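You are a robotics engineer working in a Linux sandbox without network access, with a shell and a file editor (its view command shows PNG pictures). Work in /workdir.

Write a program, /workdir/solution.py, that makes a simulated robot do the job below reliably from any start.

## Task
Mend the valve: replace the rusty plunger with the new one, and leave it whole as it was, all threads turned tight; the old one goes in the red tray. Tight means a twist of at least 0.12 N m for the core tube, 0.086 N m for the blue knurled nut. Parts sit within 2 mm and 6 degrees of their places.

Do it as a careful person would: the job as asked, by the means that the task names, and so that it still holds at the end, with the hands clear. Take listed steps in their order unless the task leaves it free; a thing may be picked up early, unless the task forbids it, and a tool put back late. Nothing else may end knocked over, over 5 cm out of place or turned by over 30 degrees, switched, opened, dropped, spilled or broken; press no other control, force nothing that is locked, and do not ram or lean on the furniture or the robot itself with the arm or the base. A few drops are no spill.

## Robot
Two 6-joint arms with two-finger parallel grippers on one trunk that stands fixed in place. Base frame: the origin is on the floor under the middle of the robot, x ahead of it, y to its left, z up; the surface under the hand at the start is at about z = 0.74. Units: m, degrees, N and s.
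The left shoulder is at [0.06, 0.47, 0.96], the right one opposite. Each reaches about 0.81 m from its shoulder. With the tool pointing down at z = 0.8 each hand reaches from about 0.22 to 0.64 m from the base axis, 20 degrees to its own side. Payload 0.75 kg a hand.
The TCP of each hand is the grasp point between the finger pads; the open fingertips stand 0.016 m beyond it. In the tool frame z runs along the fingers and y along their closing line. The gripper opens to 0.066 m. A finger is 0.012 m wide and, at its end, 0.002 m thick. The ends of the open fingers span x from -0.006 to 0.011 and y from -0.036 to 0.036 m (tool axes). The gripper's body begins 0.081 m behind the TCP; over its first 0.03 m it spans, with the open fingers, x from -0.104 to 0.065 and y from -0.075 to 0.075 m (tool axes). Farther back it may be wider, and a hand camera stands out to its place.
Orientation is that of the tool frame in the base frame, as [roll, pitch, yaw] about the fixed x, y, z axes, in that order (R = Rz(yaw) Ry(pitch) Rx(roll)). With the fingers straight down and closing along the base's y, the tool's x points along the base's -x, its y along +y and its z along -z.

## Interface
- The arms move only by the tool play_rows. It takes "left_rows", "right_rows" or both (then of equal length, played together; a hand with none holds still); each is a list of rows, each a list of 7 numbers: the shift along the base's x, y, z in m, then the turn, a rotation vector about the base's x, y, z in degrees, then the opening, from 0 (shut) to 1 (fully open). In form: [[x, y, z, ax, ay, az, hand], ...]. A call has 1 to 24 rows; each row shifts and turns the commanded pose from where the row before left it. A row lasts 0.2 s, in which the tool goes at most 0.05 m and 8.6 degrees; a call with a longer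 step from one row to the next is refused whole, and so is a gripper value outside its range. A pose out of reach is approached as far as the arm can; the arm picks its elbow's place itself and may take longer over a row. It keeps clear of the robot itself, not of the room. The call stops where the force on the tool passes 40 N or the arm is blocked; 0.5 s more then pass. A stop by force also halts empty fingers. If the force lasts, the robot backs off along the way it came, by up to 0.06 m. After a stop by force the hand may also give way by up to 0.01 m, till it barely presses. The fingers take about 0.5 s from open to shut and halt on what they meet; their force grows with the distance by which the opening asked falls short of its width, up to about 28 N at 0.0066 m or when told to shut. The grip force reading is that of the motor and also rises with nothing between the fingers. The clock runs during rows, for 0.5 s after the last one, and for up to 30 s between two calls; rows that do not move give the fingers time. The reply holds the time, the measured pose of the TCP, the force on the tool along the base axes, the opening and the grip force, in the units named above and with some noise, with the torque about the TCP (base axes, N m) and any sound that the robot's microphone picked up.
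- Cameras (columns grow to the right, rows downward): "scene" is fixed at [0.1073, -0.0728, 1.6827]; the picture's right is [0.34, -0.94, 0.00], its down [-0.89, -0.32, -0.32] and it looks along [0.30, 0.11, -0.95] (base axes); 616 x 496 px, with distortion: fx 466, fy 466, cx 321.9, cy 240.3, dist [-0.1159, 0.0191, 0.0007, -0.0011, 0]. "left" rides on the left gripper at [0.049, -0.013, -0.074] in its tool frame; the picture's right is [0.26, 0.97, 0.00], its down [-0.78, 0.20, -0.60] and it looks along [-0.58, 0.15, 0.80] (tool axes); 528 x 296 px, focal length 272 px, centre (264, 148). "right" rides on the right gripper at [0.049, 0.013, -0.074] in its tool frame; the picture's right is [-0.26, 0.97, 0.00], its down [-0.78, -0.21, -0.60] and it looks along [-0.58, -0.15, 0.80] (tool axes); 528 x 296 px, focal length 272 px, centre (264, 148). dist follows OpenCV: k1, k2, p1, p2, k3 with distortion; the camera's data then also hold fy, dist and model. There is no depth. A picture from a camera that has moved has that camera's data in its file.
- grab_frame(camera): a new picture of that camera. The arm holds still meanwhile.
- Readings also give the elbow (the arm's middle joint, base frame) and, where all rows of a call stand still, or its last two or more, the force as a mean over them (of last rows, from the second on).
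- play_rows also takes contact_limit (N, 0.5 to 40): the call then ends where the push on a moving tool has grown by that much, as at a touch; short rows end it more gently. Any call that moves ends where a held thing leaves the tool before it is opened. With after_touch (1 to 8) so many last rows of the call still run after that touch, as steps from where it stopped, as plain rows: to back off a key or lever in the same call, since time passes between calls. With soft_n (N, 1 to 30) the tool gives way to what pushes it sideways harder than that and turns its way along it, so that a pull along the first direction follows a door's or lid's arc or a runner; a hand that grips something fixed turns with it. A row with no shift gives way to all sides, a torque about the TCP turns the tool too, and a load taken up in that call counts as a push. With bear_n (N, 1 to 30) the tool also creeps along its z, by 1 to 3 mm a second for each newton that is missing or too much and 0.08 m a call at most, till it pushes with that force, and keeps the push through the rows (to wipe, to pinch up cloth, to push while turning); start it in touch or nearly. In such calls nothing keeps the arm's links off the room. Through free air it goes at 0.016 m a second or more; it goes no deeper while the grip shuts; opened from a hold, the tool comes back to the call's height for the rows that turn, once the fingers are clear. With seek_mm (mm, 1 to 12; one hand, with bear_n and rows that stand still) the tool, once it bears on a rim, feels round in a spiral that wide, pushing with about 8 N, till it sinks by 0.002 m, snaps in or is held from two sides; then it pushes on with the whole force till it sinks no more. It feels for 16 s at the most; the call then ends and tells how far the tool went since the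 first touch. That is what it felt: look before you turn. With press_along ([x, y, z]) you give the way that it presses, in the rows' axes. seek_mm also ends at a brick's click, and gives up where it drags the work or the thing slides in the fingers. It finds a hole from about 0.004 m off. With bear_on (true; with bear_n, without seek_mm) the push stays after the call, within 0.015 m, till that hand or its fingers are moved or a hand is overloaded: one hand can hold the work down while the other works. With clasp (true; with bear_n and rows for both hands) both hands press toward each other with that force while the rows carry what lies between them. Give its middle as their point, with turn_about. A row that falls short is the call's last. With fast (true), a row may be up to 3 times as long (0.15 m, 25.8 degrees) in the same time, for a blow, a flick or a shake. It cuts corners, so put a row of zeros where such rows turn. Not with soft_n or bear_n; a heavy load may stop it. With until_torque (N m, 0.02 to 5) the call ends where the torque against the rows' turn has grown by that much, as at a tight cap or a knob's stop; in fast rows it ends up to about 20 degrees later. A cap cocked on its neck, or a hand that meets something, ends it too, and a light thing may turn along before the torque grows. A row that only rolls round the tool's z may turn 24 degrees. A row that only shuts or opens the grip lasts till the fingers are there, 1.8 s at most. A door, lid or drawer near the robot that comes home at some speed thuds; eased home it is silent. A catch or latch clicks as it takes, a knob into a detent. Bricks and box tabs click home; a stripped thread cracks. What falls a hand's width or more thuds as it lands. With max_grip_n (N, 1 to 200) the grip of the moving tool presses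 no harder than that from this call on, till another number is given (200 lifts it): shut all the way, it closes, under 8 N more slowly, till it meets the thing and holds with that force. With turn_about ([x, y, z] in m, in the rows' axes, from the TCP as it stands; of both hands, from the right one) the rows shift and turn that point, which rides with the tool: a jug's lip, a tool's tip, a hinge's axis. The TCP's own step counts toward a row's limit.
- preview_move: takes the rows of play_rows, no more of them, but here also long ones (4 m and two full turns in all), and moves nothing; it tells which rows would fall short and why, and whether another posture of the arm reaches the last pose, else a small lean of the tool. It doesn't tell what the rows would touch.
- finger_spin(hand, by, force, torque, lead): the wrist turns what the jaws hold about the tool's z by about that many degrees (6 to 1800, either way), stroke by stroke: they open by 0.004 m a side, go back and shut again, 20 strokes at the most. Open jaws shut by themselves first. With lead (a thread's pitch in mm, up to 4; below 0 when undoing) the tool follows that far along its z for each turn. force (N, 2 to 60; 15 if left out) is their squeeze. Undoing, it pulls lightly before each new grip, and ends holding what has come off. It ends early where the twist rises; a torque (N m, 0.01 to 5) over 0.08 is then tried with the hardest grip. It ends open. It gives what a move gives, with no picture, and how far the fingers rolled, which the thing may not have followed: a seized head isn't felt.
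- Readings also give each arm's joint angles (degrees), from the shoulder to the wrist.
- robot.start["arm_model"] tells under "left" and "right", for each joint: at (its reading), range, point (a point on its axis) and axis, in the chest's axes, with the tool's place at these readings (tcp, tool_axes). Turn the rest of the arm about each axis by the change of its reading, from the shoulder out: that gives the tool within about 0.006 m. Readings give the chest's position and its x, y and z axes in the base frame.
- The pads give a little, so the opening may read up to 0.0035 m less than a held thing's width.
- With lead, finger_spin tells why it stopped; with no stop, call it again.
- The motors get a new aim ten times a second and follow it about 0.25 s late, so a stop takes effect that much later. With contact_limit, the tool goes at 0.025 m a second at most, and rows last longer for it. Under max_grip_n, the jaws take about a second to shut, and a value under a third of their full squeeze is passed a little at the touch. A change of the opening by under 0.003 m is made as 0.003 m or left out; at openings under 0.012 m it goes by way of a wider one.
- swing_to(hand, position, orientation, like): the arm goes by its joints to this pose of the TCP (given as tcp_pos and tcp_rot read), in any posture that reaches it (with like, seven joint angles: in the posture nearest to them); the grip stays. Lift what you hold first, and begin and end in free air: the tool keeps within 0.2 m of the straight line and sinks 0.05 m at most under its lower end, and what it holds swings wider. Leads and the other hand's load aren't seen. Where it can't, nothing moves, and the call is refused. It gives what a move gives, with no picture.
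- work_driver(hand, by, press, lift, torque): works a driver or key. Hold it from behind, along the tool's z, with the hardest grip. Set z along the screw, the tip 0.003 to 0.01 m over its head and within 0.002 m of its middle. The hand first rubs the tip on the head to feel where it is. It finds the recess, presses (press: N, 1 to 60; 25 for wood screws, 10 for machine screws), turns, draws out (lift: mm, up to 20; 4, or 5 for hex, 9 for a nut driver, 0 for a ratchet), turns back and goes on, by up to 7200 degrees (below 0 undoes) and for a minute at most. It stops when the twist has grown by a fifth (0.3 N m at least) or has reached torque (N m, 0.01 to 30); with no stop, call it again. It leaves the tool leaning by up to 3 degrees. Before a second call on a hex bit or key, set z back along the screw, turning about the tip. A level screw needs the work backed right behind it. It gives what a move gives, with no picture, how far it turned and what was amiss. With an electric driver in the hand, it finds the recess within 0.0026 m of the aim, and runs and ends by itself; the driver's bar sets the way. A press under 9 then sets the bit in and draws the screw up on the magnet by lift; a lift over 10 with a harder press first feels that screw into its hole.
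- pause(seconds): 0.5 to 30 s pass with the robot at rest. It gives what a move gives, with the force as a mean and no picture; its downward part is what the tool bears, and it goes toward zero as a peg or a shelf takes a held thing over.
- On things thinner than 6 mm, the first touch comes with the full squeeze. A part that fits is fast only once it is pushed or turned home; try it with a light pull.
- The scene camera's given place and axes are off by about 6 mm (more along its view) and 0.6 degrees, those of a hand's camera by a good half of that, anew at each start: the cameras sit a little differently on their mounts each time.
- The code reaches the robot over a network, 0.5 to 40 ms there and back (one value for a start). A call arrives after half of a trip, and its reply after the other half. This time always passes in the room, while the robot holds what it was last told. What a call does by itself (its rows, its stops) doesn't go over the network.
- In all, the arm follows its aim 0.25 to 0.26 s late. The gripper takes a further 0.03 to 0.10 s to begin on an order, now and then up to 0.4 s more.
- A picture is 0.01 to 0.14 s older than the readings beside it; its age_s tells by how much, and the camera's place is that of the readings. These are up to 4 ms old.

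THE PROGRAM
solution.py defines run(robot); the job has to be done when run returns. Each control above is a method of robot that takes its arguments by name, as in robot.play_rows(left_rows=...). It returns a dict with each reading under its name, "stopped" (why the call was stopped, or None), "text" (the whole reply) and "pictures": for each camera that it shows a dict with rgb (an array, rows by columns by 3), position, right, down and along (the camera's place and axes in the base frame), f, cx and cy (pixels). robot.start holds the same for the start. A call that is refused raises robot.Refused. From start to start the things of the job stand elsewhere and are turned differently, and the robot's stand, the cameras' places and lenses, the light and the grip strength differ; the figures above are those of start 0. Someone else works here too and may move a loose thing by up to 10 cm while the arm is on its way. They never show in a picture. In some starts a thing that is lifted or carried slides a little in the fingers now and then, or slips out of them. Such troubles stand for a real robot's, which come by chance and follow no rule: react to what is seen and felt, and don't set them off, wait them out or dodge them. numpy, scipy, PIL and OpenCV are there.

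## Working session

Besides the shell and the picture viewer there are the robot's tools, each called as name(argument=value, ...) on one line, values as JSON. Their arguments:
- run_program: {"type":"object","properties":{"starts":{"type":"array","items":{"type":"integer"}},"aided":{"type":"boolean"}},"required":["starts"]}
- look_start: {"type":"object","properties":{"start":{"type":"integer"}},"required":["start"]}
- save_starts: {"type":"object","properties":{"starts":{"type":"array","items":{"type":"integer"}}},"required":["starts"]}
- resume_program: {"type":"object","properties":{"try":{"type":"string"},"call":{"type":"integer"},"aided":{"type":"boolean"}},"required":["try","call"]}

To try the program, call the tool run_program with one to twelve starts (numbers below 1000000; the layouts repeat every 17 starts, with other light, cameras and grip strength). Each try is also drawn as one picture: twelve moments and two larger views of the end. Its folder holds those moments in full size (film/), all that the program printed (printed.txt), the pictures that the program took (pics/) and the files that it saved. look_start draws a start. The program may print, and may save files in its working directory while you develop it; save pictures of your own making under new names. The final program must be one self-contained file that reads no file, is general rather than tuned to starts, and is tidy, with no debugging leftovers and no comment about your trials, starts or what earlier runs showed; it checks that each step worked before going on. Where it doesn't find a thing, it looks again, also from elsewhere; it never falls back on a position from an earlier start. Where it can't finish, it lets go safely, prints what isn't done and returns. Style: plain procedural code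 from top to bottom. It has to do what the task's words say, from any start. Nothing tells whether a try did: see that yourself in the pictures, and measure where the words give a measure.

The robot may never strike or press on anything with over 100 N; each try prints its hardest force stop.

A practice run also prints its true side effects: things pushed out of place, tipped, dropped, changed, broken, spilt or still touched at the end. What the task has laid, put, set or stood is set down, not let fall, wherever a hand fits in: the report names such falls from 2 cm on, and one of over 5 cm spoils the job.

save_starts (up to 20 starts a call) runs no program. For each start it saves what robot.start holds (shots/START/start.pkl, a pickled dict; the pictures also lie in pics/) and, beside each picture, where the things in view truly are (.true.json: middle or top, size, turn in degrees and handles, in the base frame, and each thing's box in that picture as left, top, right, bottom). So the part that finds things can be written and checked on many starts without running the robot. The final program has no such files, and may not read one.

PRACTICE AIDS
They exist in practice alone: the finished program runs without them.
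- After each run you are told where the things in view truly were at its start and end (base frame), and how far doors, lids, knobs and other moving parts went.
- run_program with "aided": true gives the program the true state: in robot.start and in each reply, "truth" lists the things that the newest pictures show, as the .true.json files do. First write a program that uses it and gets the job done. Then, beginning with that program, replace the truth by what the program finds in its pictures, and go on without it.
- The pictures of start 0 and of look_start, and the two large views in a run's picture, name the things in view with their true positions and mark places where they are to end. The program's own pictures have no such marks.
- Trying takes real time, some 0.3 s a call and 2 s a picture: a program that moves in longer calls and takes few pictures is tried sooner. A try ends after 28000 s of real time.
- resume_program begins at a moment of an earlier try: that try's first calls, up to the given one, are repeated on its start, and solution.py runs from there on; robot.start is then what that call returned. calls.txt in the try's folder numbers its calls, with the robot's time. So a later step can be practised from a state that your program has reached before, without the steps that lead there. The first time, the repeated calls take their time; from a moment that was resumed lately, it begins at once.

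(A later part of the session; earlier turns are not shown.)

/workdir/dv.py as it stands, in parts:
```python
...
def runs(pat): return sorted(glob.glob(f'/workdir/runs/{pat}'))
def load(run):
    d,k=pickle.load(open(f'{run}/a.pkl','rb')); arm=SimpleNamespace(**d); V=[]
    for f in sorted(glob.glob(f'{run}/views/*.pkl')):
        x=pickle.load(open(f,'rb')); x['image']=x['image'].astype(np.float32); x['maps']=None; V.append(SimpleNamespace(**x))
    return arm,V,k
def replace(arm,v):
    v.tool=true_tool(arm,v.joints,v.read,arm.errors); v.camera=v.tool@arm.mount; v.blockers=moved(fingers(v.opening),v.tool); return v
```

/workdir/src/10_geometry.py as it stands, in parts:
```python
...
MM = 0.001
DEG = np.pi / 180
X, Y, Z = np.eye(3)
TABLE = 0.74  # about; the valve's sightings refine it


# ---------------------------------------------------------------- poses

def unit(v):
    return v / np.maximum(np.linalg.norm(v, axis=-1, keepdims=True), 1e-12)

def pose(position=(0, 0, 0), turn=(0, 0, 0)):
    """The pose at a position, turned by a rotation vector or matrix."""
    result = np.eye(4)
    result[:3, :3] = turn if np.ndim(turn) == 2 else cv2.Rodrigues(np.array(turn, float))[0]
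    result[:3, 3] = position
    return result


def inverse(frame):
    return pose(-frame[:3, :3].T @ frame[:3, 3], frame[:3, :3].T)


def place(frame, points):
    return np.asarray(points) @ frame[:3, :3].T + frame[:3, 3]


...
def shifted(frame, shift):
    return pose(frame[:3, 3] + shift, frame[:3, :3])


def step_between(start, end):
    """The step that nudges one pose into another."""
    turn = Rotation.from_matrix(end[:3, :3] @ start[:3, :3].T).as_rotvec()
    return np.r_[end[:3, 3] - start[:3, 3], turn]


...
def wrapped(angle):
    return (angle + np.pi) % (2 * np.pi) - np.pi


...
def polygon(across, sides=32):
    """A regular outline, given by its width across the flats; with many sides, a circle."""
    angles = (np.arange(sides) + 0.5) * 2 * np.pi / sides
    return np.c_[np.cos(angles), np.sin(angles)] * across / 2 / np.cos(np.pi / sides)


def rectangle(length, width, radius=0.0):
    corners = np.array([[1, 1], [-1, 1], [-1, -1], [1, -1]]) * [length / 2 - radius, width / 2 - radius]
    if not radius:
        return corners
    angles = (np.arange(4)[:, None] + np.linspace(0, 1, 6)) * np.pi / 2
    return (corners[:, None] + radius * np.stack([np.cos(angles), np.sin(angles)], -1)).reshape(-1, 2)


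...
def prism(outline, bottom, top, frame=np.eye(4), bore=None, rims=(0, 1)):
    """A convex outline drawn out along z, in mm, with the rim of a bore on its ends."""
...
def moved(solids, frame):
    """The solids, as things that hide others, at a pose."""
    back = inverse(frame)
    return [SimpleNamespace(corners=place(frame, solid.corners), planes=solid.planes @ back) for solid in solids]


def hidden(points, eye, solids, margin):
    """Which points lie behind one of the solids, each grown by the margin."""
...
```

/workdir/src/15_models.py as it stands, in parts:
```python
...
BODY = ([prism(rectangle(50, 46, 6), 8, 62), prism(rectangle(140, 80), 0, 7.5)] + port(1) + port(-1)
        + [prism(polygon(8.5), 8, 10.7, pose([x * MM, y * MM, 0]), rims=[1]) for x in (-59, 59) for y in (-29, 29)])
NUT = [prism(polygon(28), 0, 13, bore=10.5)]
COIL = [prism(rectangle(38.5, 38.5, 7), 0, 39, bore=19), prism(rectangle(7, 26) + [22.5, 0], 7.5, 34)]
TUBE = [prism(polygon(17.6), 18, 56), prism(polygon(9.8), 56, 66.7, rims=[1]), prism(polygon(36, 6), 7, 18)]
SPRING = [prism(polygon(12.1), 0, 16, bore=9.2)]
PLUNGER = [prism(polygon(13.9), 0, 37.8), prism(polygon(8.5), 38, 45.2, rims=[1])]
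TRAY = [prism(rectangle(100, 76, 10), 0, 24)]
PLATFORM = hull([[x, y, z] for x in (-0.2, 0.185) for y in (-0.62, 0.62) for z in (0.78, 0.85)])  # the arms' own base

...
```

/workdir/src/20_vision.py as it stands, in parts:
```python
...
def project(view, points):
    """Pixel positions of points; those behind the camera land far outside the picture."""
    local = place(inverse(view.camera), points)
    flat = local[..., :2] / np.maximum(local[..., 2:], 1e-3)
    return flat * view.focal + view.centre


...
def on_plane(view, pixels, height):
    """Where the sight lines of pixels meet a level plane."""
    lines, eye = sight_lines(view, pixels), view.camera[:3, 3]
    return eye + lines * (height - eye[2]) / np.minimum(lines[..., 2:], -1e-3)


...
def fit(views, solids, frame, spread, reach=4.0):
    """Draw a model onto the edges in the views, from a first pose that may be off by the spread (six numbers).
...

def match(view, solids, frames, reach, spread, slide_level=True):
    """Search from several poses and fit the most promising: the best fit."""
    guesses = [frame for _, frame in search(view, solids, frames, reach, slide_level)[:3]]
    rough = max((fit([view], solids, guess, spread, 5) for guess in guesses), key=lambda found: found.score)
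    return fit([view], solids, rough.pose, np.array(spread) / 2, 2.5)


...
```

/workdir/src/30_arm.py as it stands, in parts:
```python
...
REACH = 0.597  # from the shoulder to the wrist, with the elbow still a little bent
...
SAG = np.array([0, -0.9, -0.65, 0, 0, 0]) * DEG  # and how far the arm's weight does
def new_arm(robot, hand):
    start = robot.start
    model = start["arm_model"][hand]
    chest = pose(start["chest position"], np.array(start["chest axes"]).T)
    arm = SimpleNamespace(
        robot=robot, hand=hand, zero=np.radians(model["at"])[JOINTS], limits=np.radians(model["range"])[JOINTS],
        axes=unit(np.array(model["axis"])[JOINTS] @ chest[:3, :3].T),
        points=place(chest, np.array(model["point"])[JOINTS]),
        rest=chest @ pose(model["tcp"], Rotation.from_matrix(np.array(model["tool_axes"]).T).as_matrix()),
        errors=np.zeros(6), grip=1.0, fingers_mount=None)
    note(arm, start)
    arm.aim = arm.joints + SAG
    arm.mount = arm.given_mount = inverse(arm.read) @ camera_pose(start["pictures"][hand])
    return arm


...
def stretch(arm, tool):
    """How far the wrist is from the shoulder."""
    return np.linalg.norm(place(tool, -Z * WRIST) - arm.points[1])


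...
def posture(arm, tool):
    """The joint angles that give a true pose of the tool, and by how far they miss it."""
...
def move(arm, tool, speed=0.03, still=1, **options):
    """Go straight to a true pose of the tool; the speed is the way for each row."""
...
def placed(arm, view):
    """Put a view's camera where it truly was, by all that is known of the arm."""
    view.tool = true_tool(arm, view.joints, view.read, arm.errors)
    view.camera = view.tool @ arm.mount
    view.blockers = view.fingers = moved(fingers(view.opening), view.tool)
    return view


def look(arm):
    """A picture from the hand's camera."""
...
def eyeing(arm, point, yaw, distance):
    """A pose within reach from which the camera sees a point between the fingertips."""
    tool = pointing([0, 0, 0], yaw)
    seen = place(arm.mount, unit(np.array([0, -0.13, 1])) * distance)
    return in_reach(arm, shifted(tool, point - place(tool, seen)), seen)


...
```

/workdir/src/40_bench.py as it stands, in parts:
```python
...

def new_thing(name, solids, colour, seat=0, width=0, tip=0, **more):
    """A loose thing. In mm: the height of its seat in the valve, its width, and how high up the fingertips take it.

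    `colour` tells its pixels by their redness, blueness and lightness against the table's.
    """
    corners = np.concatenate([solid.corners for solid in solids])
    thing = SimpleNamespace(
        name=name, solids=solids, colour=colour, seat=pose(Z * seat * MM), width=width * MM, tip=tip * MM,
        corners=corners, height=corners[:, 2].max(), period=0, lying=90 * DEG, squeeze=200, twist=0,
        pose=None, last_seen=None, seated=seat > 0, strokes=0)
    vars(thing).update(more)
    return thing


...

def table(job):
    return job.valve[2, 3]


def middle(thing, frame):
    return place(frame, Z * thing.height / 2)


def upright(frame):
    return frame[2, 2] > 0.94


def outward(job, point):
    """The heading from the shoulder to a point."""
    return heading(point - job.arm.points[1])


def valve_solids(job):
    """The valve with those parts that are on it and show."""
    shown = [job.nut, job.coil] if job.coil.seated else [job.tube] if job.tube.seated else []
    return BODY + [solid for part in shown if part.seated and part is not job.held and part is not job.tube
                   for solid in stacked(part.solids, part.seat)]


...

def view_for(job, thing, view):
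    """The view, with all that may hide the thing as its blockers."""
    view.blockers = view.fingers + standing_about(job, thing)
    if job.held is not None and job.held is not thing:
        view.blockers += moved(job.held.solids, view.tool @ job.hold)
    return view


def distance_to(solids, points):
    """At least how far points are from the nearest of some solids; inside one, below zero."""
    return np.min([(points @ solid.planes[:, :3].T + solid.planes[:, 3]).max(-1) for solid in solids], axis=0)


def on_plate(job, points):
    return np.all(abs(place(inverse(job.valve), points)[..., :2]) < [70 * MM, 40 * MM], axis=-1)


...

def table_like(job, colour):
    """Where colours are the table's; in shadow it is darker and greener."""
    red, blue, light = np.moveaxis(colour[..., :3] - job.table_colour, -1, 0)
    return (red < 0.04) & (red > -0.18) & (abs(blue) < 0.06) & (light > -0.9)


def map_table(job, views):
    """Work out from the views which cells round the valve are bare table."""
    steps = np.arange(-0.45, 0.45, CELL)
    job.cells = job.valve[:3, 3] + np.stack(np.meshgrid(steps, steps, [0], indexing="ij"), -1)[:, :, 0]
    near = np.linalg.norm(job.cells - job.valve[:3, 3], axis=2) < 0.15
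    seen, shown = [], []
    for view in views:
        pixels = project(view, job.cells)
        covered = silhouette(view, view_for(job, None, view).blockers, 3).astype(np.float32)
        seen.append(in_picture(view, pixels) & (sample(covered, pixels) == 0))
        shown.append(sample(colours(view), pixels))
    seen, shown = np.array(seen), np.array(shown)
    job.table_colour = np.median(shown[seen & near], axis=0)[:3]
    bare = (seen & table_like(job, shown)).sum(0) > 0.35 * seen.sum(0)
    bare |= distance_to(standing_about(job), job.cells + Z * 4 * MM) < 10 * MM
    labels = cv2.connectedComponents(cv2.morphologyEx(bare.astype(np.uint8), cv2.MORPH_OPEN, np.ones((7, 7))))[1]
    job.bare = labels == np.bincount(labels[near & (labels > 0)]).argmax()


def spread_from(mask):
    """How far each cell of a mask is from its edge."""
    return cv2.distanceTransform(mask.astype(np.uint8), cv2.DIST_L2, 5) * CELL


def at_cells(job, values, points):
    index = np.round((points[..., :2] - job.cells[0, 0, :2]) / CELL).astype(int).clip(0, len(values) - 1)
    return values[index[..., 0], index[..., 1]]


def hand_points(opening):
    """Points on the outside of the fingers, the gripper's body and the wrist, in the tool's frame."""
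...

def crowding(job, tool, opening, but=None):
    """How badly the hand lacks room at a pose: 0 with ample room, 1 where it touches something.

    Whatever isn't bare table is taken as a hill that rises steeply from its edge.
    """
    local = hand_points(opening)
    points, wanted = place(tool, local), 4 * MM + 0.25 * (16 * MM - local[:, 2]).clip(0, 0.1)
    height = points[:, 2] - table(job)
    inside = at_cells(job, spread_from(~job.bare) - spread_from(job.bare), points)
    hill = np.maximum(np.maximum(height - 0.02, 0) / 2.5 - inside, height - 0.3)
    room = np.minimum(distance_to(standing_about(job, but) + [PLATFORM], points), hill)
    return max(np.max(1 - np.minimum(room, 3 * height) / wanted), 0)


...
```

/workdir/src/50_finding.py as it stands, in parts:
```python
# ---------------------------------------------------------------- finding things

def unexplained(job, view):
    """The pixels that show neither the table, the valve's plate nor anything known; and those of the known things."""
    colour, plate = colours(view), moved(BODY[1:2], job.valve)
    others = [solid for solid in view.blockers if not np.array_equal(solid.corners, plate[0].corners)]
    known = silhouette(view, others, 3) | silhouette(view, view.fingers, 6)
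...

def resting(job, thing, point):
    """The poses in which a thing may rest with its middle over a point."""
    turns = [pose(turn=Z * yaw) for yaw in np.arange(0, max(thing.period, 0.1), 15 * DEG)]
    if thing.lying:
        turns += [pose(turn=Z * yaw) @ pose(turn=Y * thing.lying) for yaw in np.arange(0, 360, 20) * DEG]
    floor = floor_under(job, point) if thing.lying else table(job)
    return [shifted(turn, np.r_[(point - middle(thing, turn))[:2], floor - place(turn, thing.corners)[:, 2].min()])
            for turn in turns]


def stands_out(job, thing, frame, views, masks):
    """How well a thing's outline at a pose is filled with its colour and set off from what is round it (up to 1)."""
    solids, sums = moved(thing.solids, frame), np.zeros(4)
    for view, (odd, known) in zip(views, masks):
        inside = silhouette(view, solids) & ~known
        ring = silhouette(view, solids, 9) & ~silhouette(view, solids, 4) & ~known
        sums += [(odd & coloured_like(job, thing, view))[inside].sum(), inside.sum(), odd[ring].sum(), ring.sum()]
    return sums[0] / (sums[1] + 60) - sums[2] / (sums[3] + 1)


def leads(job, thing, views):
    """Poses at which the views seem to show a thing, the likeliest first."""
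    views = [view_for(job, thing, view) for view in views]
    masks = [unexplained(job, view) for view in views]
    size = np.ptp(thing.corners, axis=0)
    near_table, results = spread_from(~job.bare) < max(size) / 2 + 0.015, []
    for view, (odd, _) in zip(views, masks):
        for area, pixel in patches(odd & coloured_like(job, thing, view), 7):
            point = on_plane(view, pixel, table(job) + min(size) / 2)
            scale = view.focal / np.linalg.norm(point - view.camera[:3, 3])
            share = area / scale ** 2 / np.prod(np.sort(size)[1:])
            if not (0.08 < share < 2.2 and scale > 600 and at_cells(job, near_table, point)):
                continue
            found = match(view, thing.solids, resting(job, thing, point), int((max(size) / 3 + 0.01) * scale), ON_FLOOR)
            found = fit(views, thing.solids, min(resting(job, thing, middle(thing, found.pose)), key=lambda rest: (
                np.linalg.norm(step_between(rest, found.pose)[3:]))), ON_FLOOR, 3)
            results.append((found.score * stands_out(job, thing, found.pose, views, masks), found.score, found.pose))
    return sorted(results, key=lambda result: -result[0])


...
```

```bash
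cd /workdir && python - <<'E'
import re
def sub(f,a,b):
    s=open(f).read(); assert s.count(a)==1,(f,a,s.count(a)); open(f,'w').write(s.replace(a,b))
sub('src/15_models.py','PLATFORM =','HOLDER = [prism(rectangle(48, 48), 0, 4), prism(polygon(27), 4, 19, bore=14.5)]\nPLATFORM =')
sub('src/10_geometry.py','''refine it

''','''refine it


class Setback(Exception):
    """A step has not worked, and has to be done afresh."""

''')
sub('src/20_vision.py','\n\n\n\n\ndef match','\n\n\ndef match')
sub('src/30_arm.py','''            arm.aim = arm.joints + SAG
            return reply
''','''            arm.aim = arm.joints + SAG
            raise Setback(reply["stopped"])
''')
s=open('src/40_bench.py').read()
a=s.index('def new_thing'); b=s.index('def table(job)')
s=s[:a]+'''def new_thing(name, solids, colour, **more):
    """A loose thing. `colour` tells its pixels by their redness, blueness and lightness against the table's."""
    corners = np.concatenate([solid.corners for solid in solids])
    thing = SimpleNamespace(name=name, solids=solids, colour=colour, corners=corners, height=corners[:, 2].max(),
                            period=0, lying=None, seat=None, seated=False, pose=None, last_seen=None)
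    vars(thing).update(more)
    return thing


def new_part(name, solids, colour, seat, entry, width, tip, **more):
    """A part of the valve.

    In mm: the height of its seat, how far above it the part first meets the valve, its width between the fingers,
    and how high up the fingertips take it.
    """
    usual = dict(seat=pose(Z * seat * MM), entry=entry * MM, width=width * MM, tip=tip * MM, lying=90 * DEG,
                 squeeze=200, thread=None, seated=True, fitted=False)
    return new_thing(name, solids, colour, **{**usual, **more})


def new_thread(length, width, tip, twist):
    """In mm: its length, and the width and height of the grip that turns it. The twist to reach, in N m."""
    return SimpleNamespace(length=length * MM, width=width * MM, tip=tip * MM, twist=twist, out=0.0, idle=[0.08])


def new_job(robot):
    def reddish(red, blue, light):
        return (red > 0.18) & (blue < 0)

    def steel(red, blue, light):
        return (red < 0.22) & (abs(blue) < 0.2)

    job = SimpleNamespace(
        arm=new_arm(robot, "left"), valve=None, held=None, hold=None,
        nut=new_part("nut", NUT, lambda red, blue, light: blue > 0.1, 113, 11, 28, 3,
                     thread=new_thread(9, 28, 3, 0.14)),
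        coil=new_part("coil", COIL, lambda red, blue, light: light < -0.4, 74, 50, 38.5, 14, period=360 * DEG),
        tube=new_part("core tube", TUBE, lambda red, blue, light: blue < 0.15, 56, 41, 17.6, 28, period=60 * DEG,
                      lying=103.6 * DEG, thread=new_thread(4.3, 36, 9, 0.4)),
        spring=new_part("spring", SPRING, reddish, 80, 8, 12.1, 3, squeeze=10),
        old=new_part("rusty plunger", PLUNGER, reddish, 42, 21, 13.9, 24),
        new=new_part("new plunger", PLUNGER, steel, 42, 21, 13.9, 24, seated=False),
        tray=new_thing("red tray", TRAY, lambda red, blue, light: red > 0.3, period=180 * DEG),
        holder=new_thing("plunger holder", HOLDER, steel, period=90 * DEG))
    job.things = [job.nut, job.coil, job.tube, job.spring, job.old, job.new, job.tray, job.holder]
    return job


'''+s[b:]
a=s.index('def valve_solids'); b=s.index('def view_for')
s=s[:a]+'''def seat_of(thing, valve):
    """Where a part sits in a valve, as far as it is screwed on."""
    return shifted(valve @ thing.seat, Z * (np.clip(thing.thread.out, 0, thing.thread.length) if thing.thread else 0))


def whereabouts(job, thing):
    return seat_of(thing, job.valve) if thing.seated else thing.pose


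def standing_about(job, but=None):
    """The solids of the valve's body and of all things that rest at known places, but one."""
    things = [thing for thing in job.things if thing is not but and whereabouts(job, thing) is not None]
    return moved(BODY, job.valve) + [solid for thing in things for solid in moved(thing.solids, whereabouts(job, thing))]


'''+s[b:]
a=s.index('def on_plate'); b=s.index('def table_like')
s=s[:a]+'''def within(frame, point, half_size):
    """Whether a point is over a rectangle, in mm, round a thing's middle."""
    return frame is not None and np.all(abs(place(inverse(frame), point)[:2]) < np.array(half_size) * MM)


def floor_under(job, point):
    """The height of what a thing would rest on there: the valve's plate, the tray, the holder or the table."""
    if within(job.valve, point, [70, 40]):
        return table(job) + 7.5 * MM
    return table(job) + 4 * MM * (within(job.tray.pose, point, [47, 35]) or within(job.holder.pose, point, [24, 24]))


'''+s[b:]
a=s.index('    job.bare = labels =='); b=s.index('def spread_from')
s=s[:a]+'''    job.bare = labels == np.bincount(labels[near & (labels > 0)]).argmax()
    clutter = ~job.bare & (job.cells[..., 0] > PLATFORM.corners[:, 0].max() + 0.03)
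    job.into_clutter = spread_from(clutter) - spread_from(~clutter)


'''+s[b:]
a=s.index('def crowding'); 
s=s[:a]+'''def crowding(job, tool, local, but=None):
    """How badly points of the hand lack room at a pose: 0 with ample room, 1 where one touches something.

    Whatever isn't bare table is taken as a hill that rises steeply from its edge.
    """
    points, wanted = place(tool, local), 4 * MM + 0.25 * (16 * MM - local[:, 2]).clip(0, 0.1)
    height = points[:, 2] - table(job)
    hill = np.maximum(np.maximum(height - 0.02, 0) / 2.5 - at_cells(job, job.into_clutter, points), height - 0.3)
    room = np.minimum(distance_to(standing_about(job, but) + [PLATFORM], points), hill)
    return max(np.max(1 - np.minimum(room, 3 * height) / wanted), 0)


def awkwardness(job, tool, local, but=None, wrist=0.0):
    """The cost of a pose of the hand; over 4 it is out of the question. `wrist` is the last joint's preferred angle."""
    arm = job.arm
    joints, miss = posture(arm, tool)
    to_limits = np.minimum(joints - arm.limits[:, 0], arm.limits[:, 1] - joints)[[0, 1, 3, 4, 5]].min()
    return (4 * crowding(job, tool, local, but) ** 2 + 200 * (max(stretch(arm, tool) - REACH, 0) + miss)
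            + 20 * max(10 * DEG - to_limits, 0) + 8 * max(30 * DEG - joints[4], 0) + 0.3 * abs(joints[5] - wrist))


def free_spots(job):
    """Places on the table with room for a part and the hand, the best first and well apart."""
    from_valve = np.linalg.norm(job.cells - job.valve[:3, 3], axis=2)
    from_shoulder = np.linalg.norm((job.cells - job.arm.points[1])[..., :2], axis=2)
    room = np.min([spread_from(job.bare) - 0.01, distance_to(standing_about(job), job.cells + Z * 4 * MM) - 0.01,
                   from_valve - 0.085, job.cells[..., 0] - PLATFORM.corners[:, 0].max() - 0.04,
                   0.6 - from_shoulder, from_shoulder - 0.22], axis=0)
    merit, spots = np.minimum(room, 0.05) - 0.1 * from_valve, []
    for _ in range(6):
        spots.append(job.cells[np.unravel_index(merit.argmax(), merit.shape)])
        merit[np.linalg.norm(job.cells - spots[-1], axis=2) < 0.05] = -1
    return spots


# ---------------------------------------------------------------- getting about

def load_points(job):
    """Points on the outside of the hand and of what it holds."""
    points = hand_points(job.arm.opening)
    return points if job.held is None else np.r_[points, place(job.hold, job.held.corners)]


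def above(job, tool, height):
    """The pose, raised if need be till the hand and its load are at a height."""
    return shifted(tool, Z * max(height - place(tool, load_points(job))[:, 2].min(), 0))


def aloft(job, tool):
    """The pose, raised till the hand and its load pass over everything."""
    tops = [solid.corners[:, 2].max() for solid in standing_about(job)]
    return above(job, tool, max(table(job) + 0.07, *tops) + 0.018)


def travel(job, tool):
    """Go up, across and down to a pose."""
    for stop in (aloft(job, job.arm.tool), aloft(job, tool), tool):
        if np.linalg.norm(step_between(job.arm.tool, stop)) > 3 * MM:
            move(job.arm, stop)


def view_from(job, tool):
    travel(job, tool)
    return look(job.arm)


def viewpoints(job, point, distance, count, but=None):
    """Poses with room for the hand from which the camera sees a point, from well different sides."""
    arm, yaws = job.arm, np.arange(-150, 151, 30) * DEG
    tools = [eyeing(arm, point, outward(job, point) + yaw, distance) for yaw in yaws]
    costs = np.array([awkwardness(job, tool, load_points(job)) + 2 * hidden(
        point[None], (tool @ arm.mount)[:3, 3], standing_about(job, but), 0)[0] for tool in tools])
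    chosen = []
    while len(chosen) < count and costs.min() < 4:
        chosen.append(costs.argmin())
        costs += 1.5 * np.exp(-(wrapped(yaws - yaws[chosen[-1]]) / (60 * DEG)) ** 2)
        costs[chosen[-1]] = np.inf
    return [tools[k] for k in sorted(chosen)]
'''
open('src/40_bench.py','w').write(s)

s=open('src/50_finding.py').read()
s=s.replace('''finding things

''','''finding things

ON_FLOOR = [4 * MM, 4 * MM, 0.6 * MM, 0.3 * DEG, 0.3 * DEG, 12 * DEG]


''',1)
a=s.index('def resting'); b=s.index('def stands_out')
s=s[:a]+'''def grounded(job, thing, turn, point):
    """The pose in which a thing, turned so, rests with its middle over a point."""
    floor = table(job) if thing.seat is None else floor_under(job, point)
    return shifted(turn, np.r_[(point - middle(thing, turn))[:2], floor - place(turn, thing.corners)[:, 2].min()])


def attitudes(thing):
    """The ways in which a thing may rest: a list of those standing and, if it can lie, one of those lying."""
    standing = [pose(turn=Z * yaw) for yaw in np.arange(0, max(thing.period, 0.1), 15 * DEG)]
    if thing.lying is None:
        return [standing]
    return [standing, [pose(turn=Z * yaw) @ pose(turn=Y * thing.lying) for yaw in np.arange(0, 360, 20) * DEG]]


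'''+s[b:]
a=s.index('            found = match(view, thing.solids, resting')
s=s[:a]+'''            for turns in attitudes(thing):
                guesses = [grounded(job, thing, turn, point) for turn in turns]
                frame = match(view, thing.solids, guesses, int((max(size) / 3 + 0.01) * scale), ON_FLOOR).pose
                centre = middle(thing, frame)
                height = middle(thing, grounded(job, thing, frame, centre))[2]
                frame = shifted(frame, on_plane(view, project(view, centre), height) - centre)
                found = fit(views, thing.solids, frame, ON_FLOOR, 3)
                found.merit = found.score * stands_out(job, thing, found.pose, views, masks)
                results.append(found)
    distinct = []
    for found in sorted(results, key=lambda found: -found.merit):
        if all(np.linalg.norm(middle(thing, found.pose) - middle(thing, other.pose)) > 0.03 for other in distinct):
            distinct.append(found)
    return distinct
'''
open('src/50_finding.py','w').write(s)
E
cat > t14.py <<'E'
from dv import *
import time,dv
C=pickle.load(open('cal.pkl','rb'))
def setup(run):
    arm,V,k=load(run); arm.errors,arm.mount,W=C[run]; dv.new_arm=lambda r,h:arm; job=new_job(None); job.valve=W
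    for v in V: v.colours=None; placed(arm,v)
    return job,V[3:],k['truth']
if __name__=='__main__':
  for run in runs('029*')+runs('030*'):
    t0=time.time(); job,V,tr=setup(run); c=tr['core tube']; P=pose([*c['centre'][:2],.74],Z*c['yaw']*DEG); map_table(job,V); out=[]
    for th,n in ((job.tray,'red tray'),(job.holder,'plunger holder'),(job.new,'new plunger')):
        true=place(job.valve@inverse(P),tr[n]['centre']); L=leads(job,th,V)
        out.append(f'{len(L)}: '+' '.join(f'{f.merit:.2f}/{f.score:.2f}/{np.linalg.norm(middle(th,f.pose)-true)*1e3:.0f}{"" if upright(f.pose) else "L"}' for f in L[:2+(th is job.new)]))
        th.pose=L[0].pose if L else None
    print(run[-8:],f'{time.time()-t0:.0f}s',' | '.join(out),flush=True)
E
python t14.py
```

```text
9_start0 15s 2: 0.47/0.52/2 0.12/0.26/45 | 5: 0.66/0.69/1 0.05/0.14/258 | 12: 0.29/0.57/1 0.14/0.32/185L 0.05/0.22/496L
_start12 13s 1: 0.45/0.55/2 | 7: 0.73/0.75/1 0.06/0.12/313 | 7: 0.33/0.44/2L 0.03/0.26/205L 0.00/0.10/247L
9_start2 12s 1: 0.46/0.49/3 | 10: 0.75/0.78/1 0.09/0.28/452 | 7: 0.43/0.65/1 0.06/0.27/511L 0.03/0.19/179L
9_start5 14s 3: 0.52/0.59/2 0.07/0.22/31 | 8: 0.79/0.80/1 0.12/0.29/435 | 14: 0.34/0.60/1 0.15/0.33/296L 0.02/0.24/160
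9_start7 16s 1: 0.49/0.53/4 | 9: 0.74/0.77/1 0.10/0.25/289 | 11: 0.24/0.57/0 0.13/0.26/420L 0.01/0.20/221
9_start9 16s 2: 0.61/0.66/3 0.16/0.37/36 | 11: 0.81/0.85/1 0.15/0.39/387 | 10: 0.34/0.66/1 0.20/0.41/167L 0.14/0.40/332L
_start20 15s 1: 0.47/0.52/1 | 9: 0.73/0.75/1 0.12/0.26/486 | 12: 0.33/0.55/1 0.09/0.23/375L 0.07/0.28/286L
_start31 8s 1: 0.34/0.40/6 | 9: 0.66/0.68/2 0.09/0.20/417 | 6: 0.21/0.56/2 0.04/0.12/431L 0.01/0.13/309L
_start33 15s 1: 0.56/0.60/3 | 8: 0.79/0.81/1 0.16/0.37/460 | 6: 0.37/0.52/1L 0.20/0.37/271L 0.07/0.29/263
_start40 17s 1: 0.49/0.54/4 | 12: 0.70/0.75/2 0.10/0.21/272 | 15: 0.27/0.61/1 0.08/0.27/357 0.06/0.25/461L
_start47 16s 1: 0.58/0.64/3 | 7: 0.74/0.82/1 0.15/0.30/210 | 7: 0.33/0.69/1 0.13/0.29/147L 0.10/0.25/427L
_start49 12s 1: 0.48/0.53/2 | 10: 0.73/0.76/1 0.08/0.18/489 | 7: 0.24/0.55/1 0.02/0.12/513 0.01/0.26/181L
```

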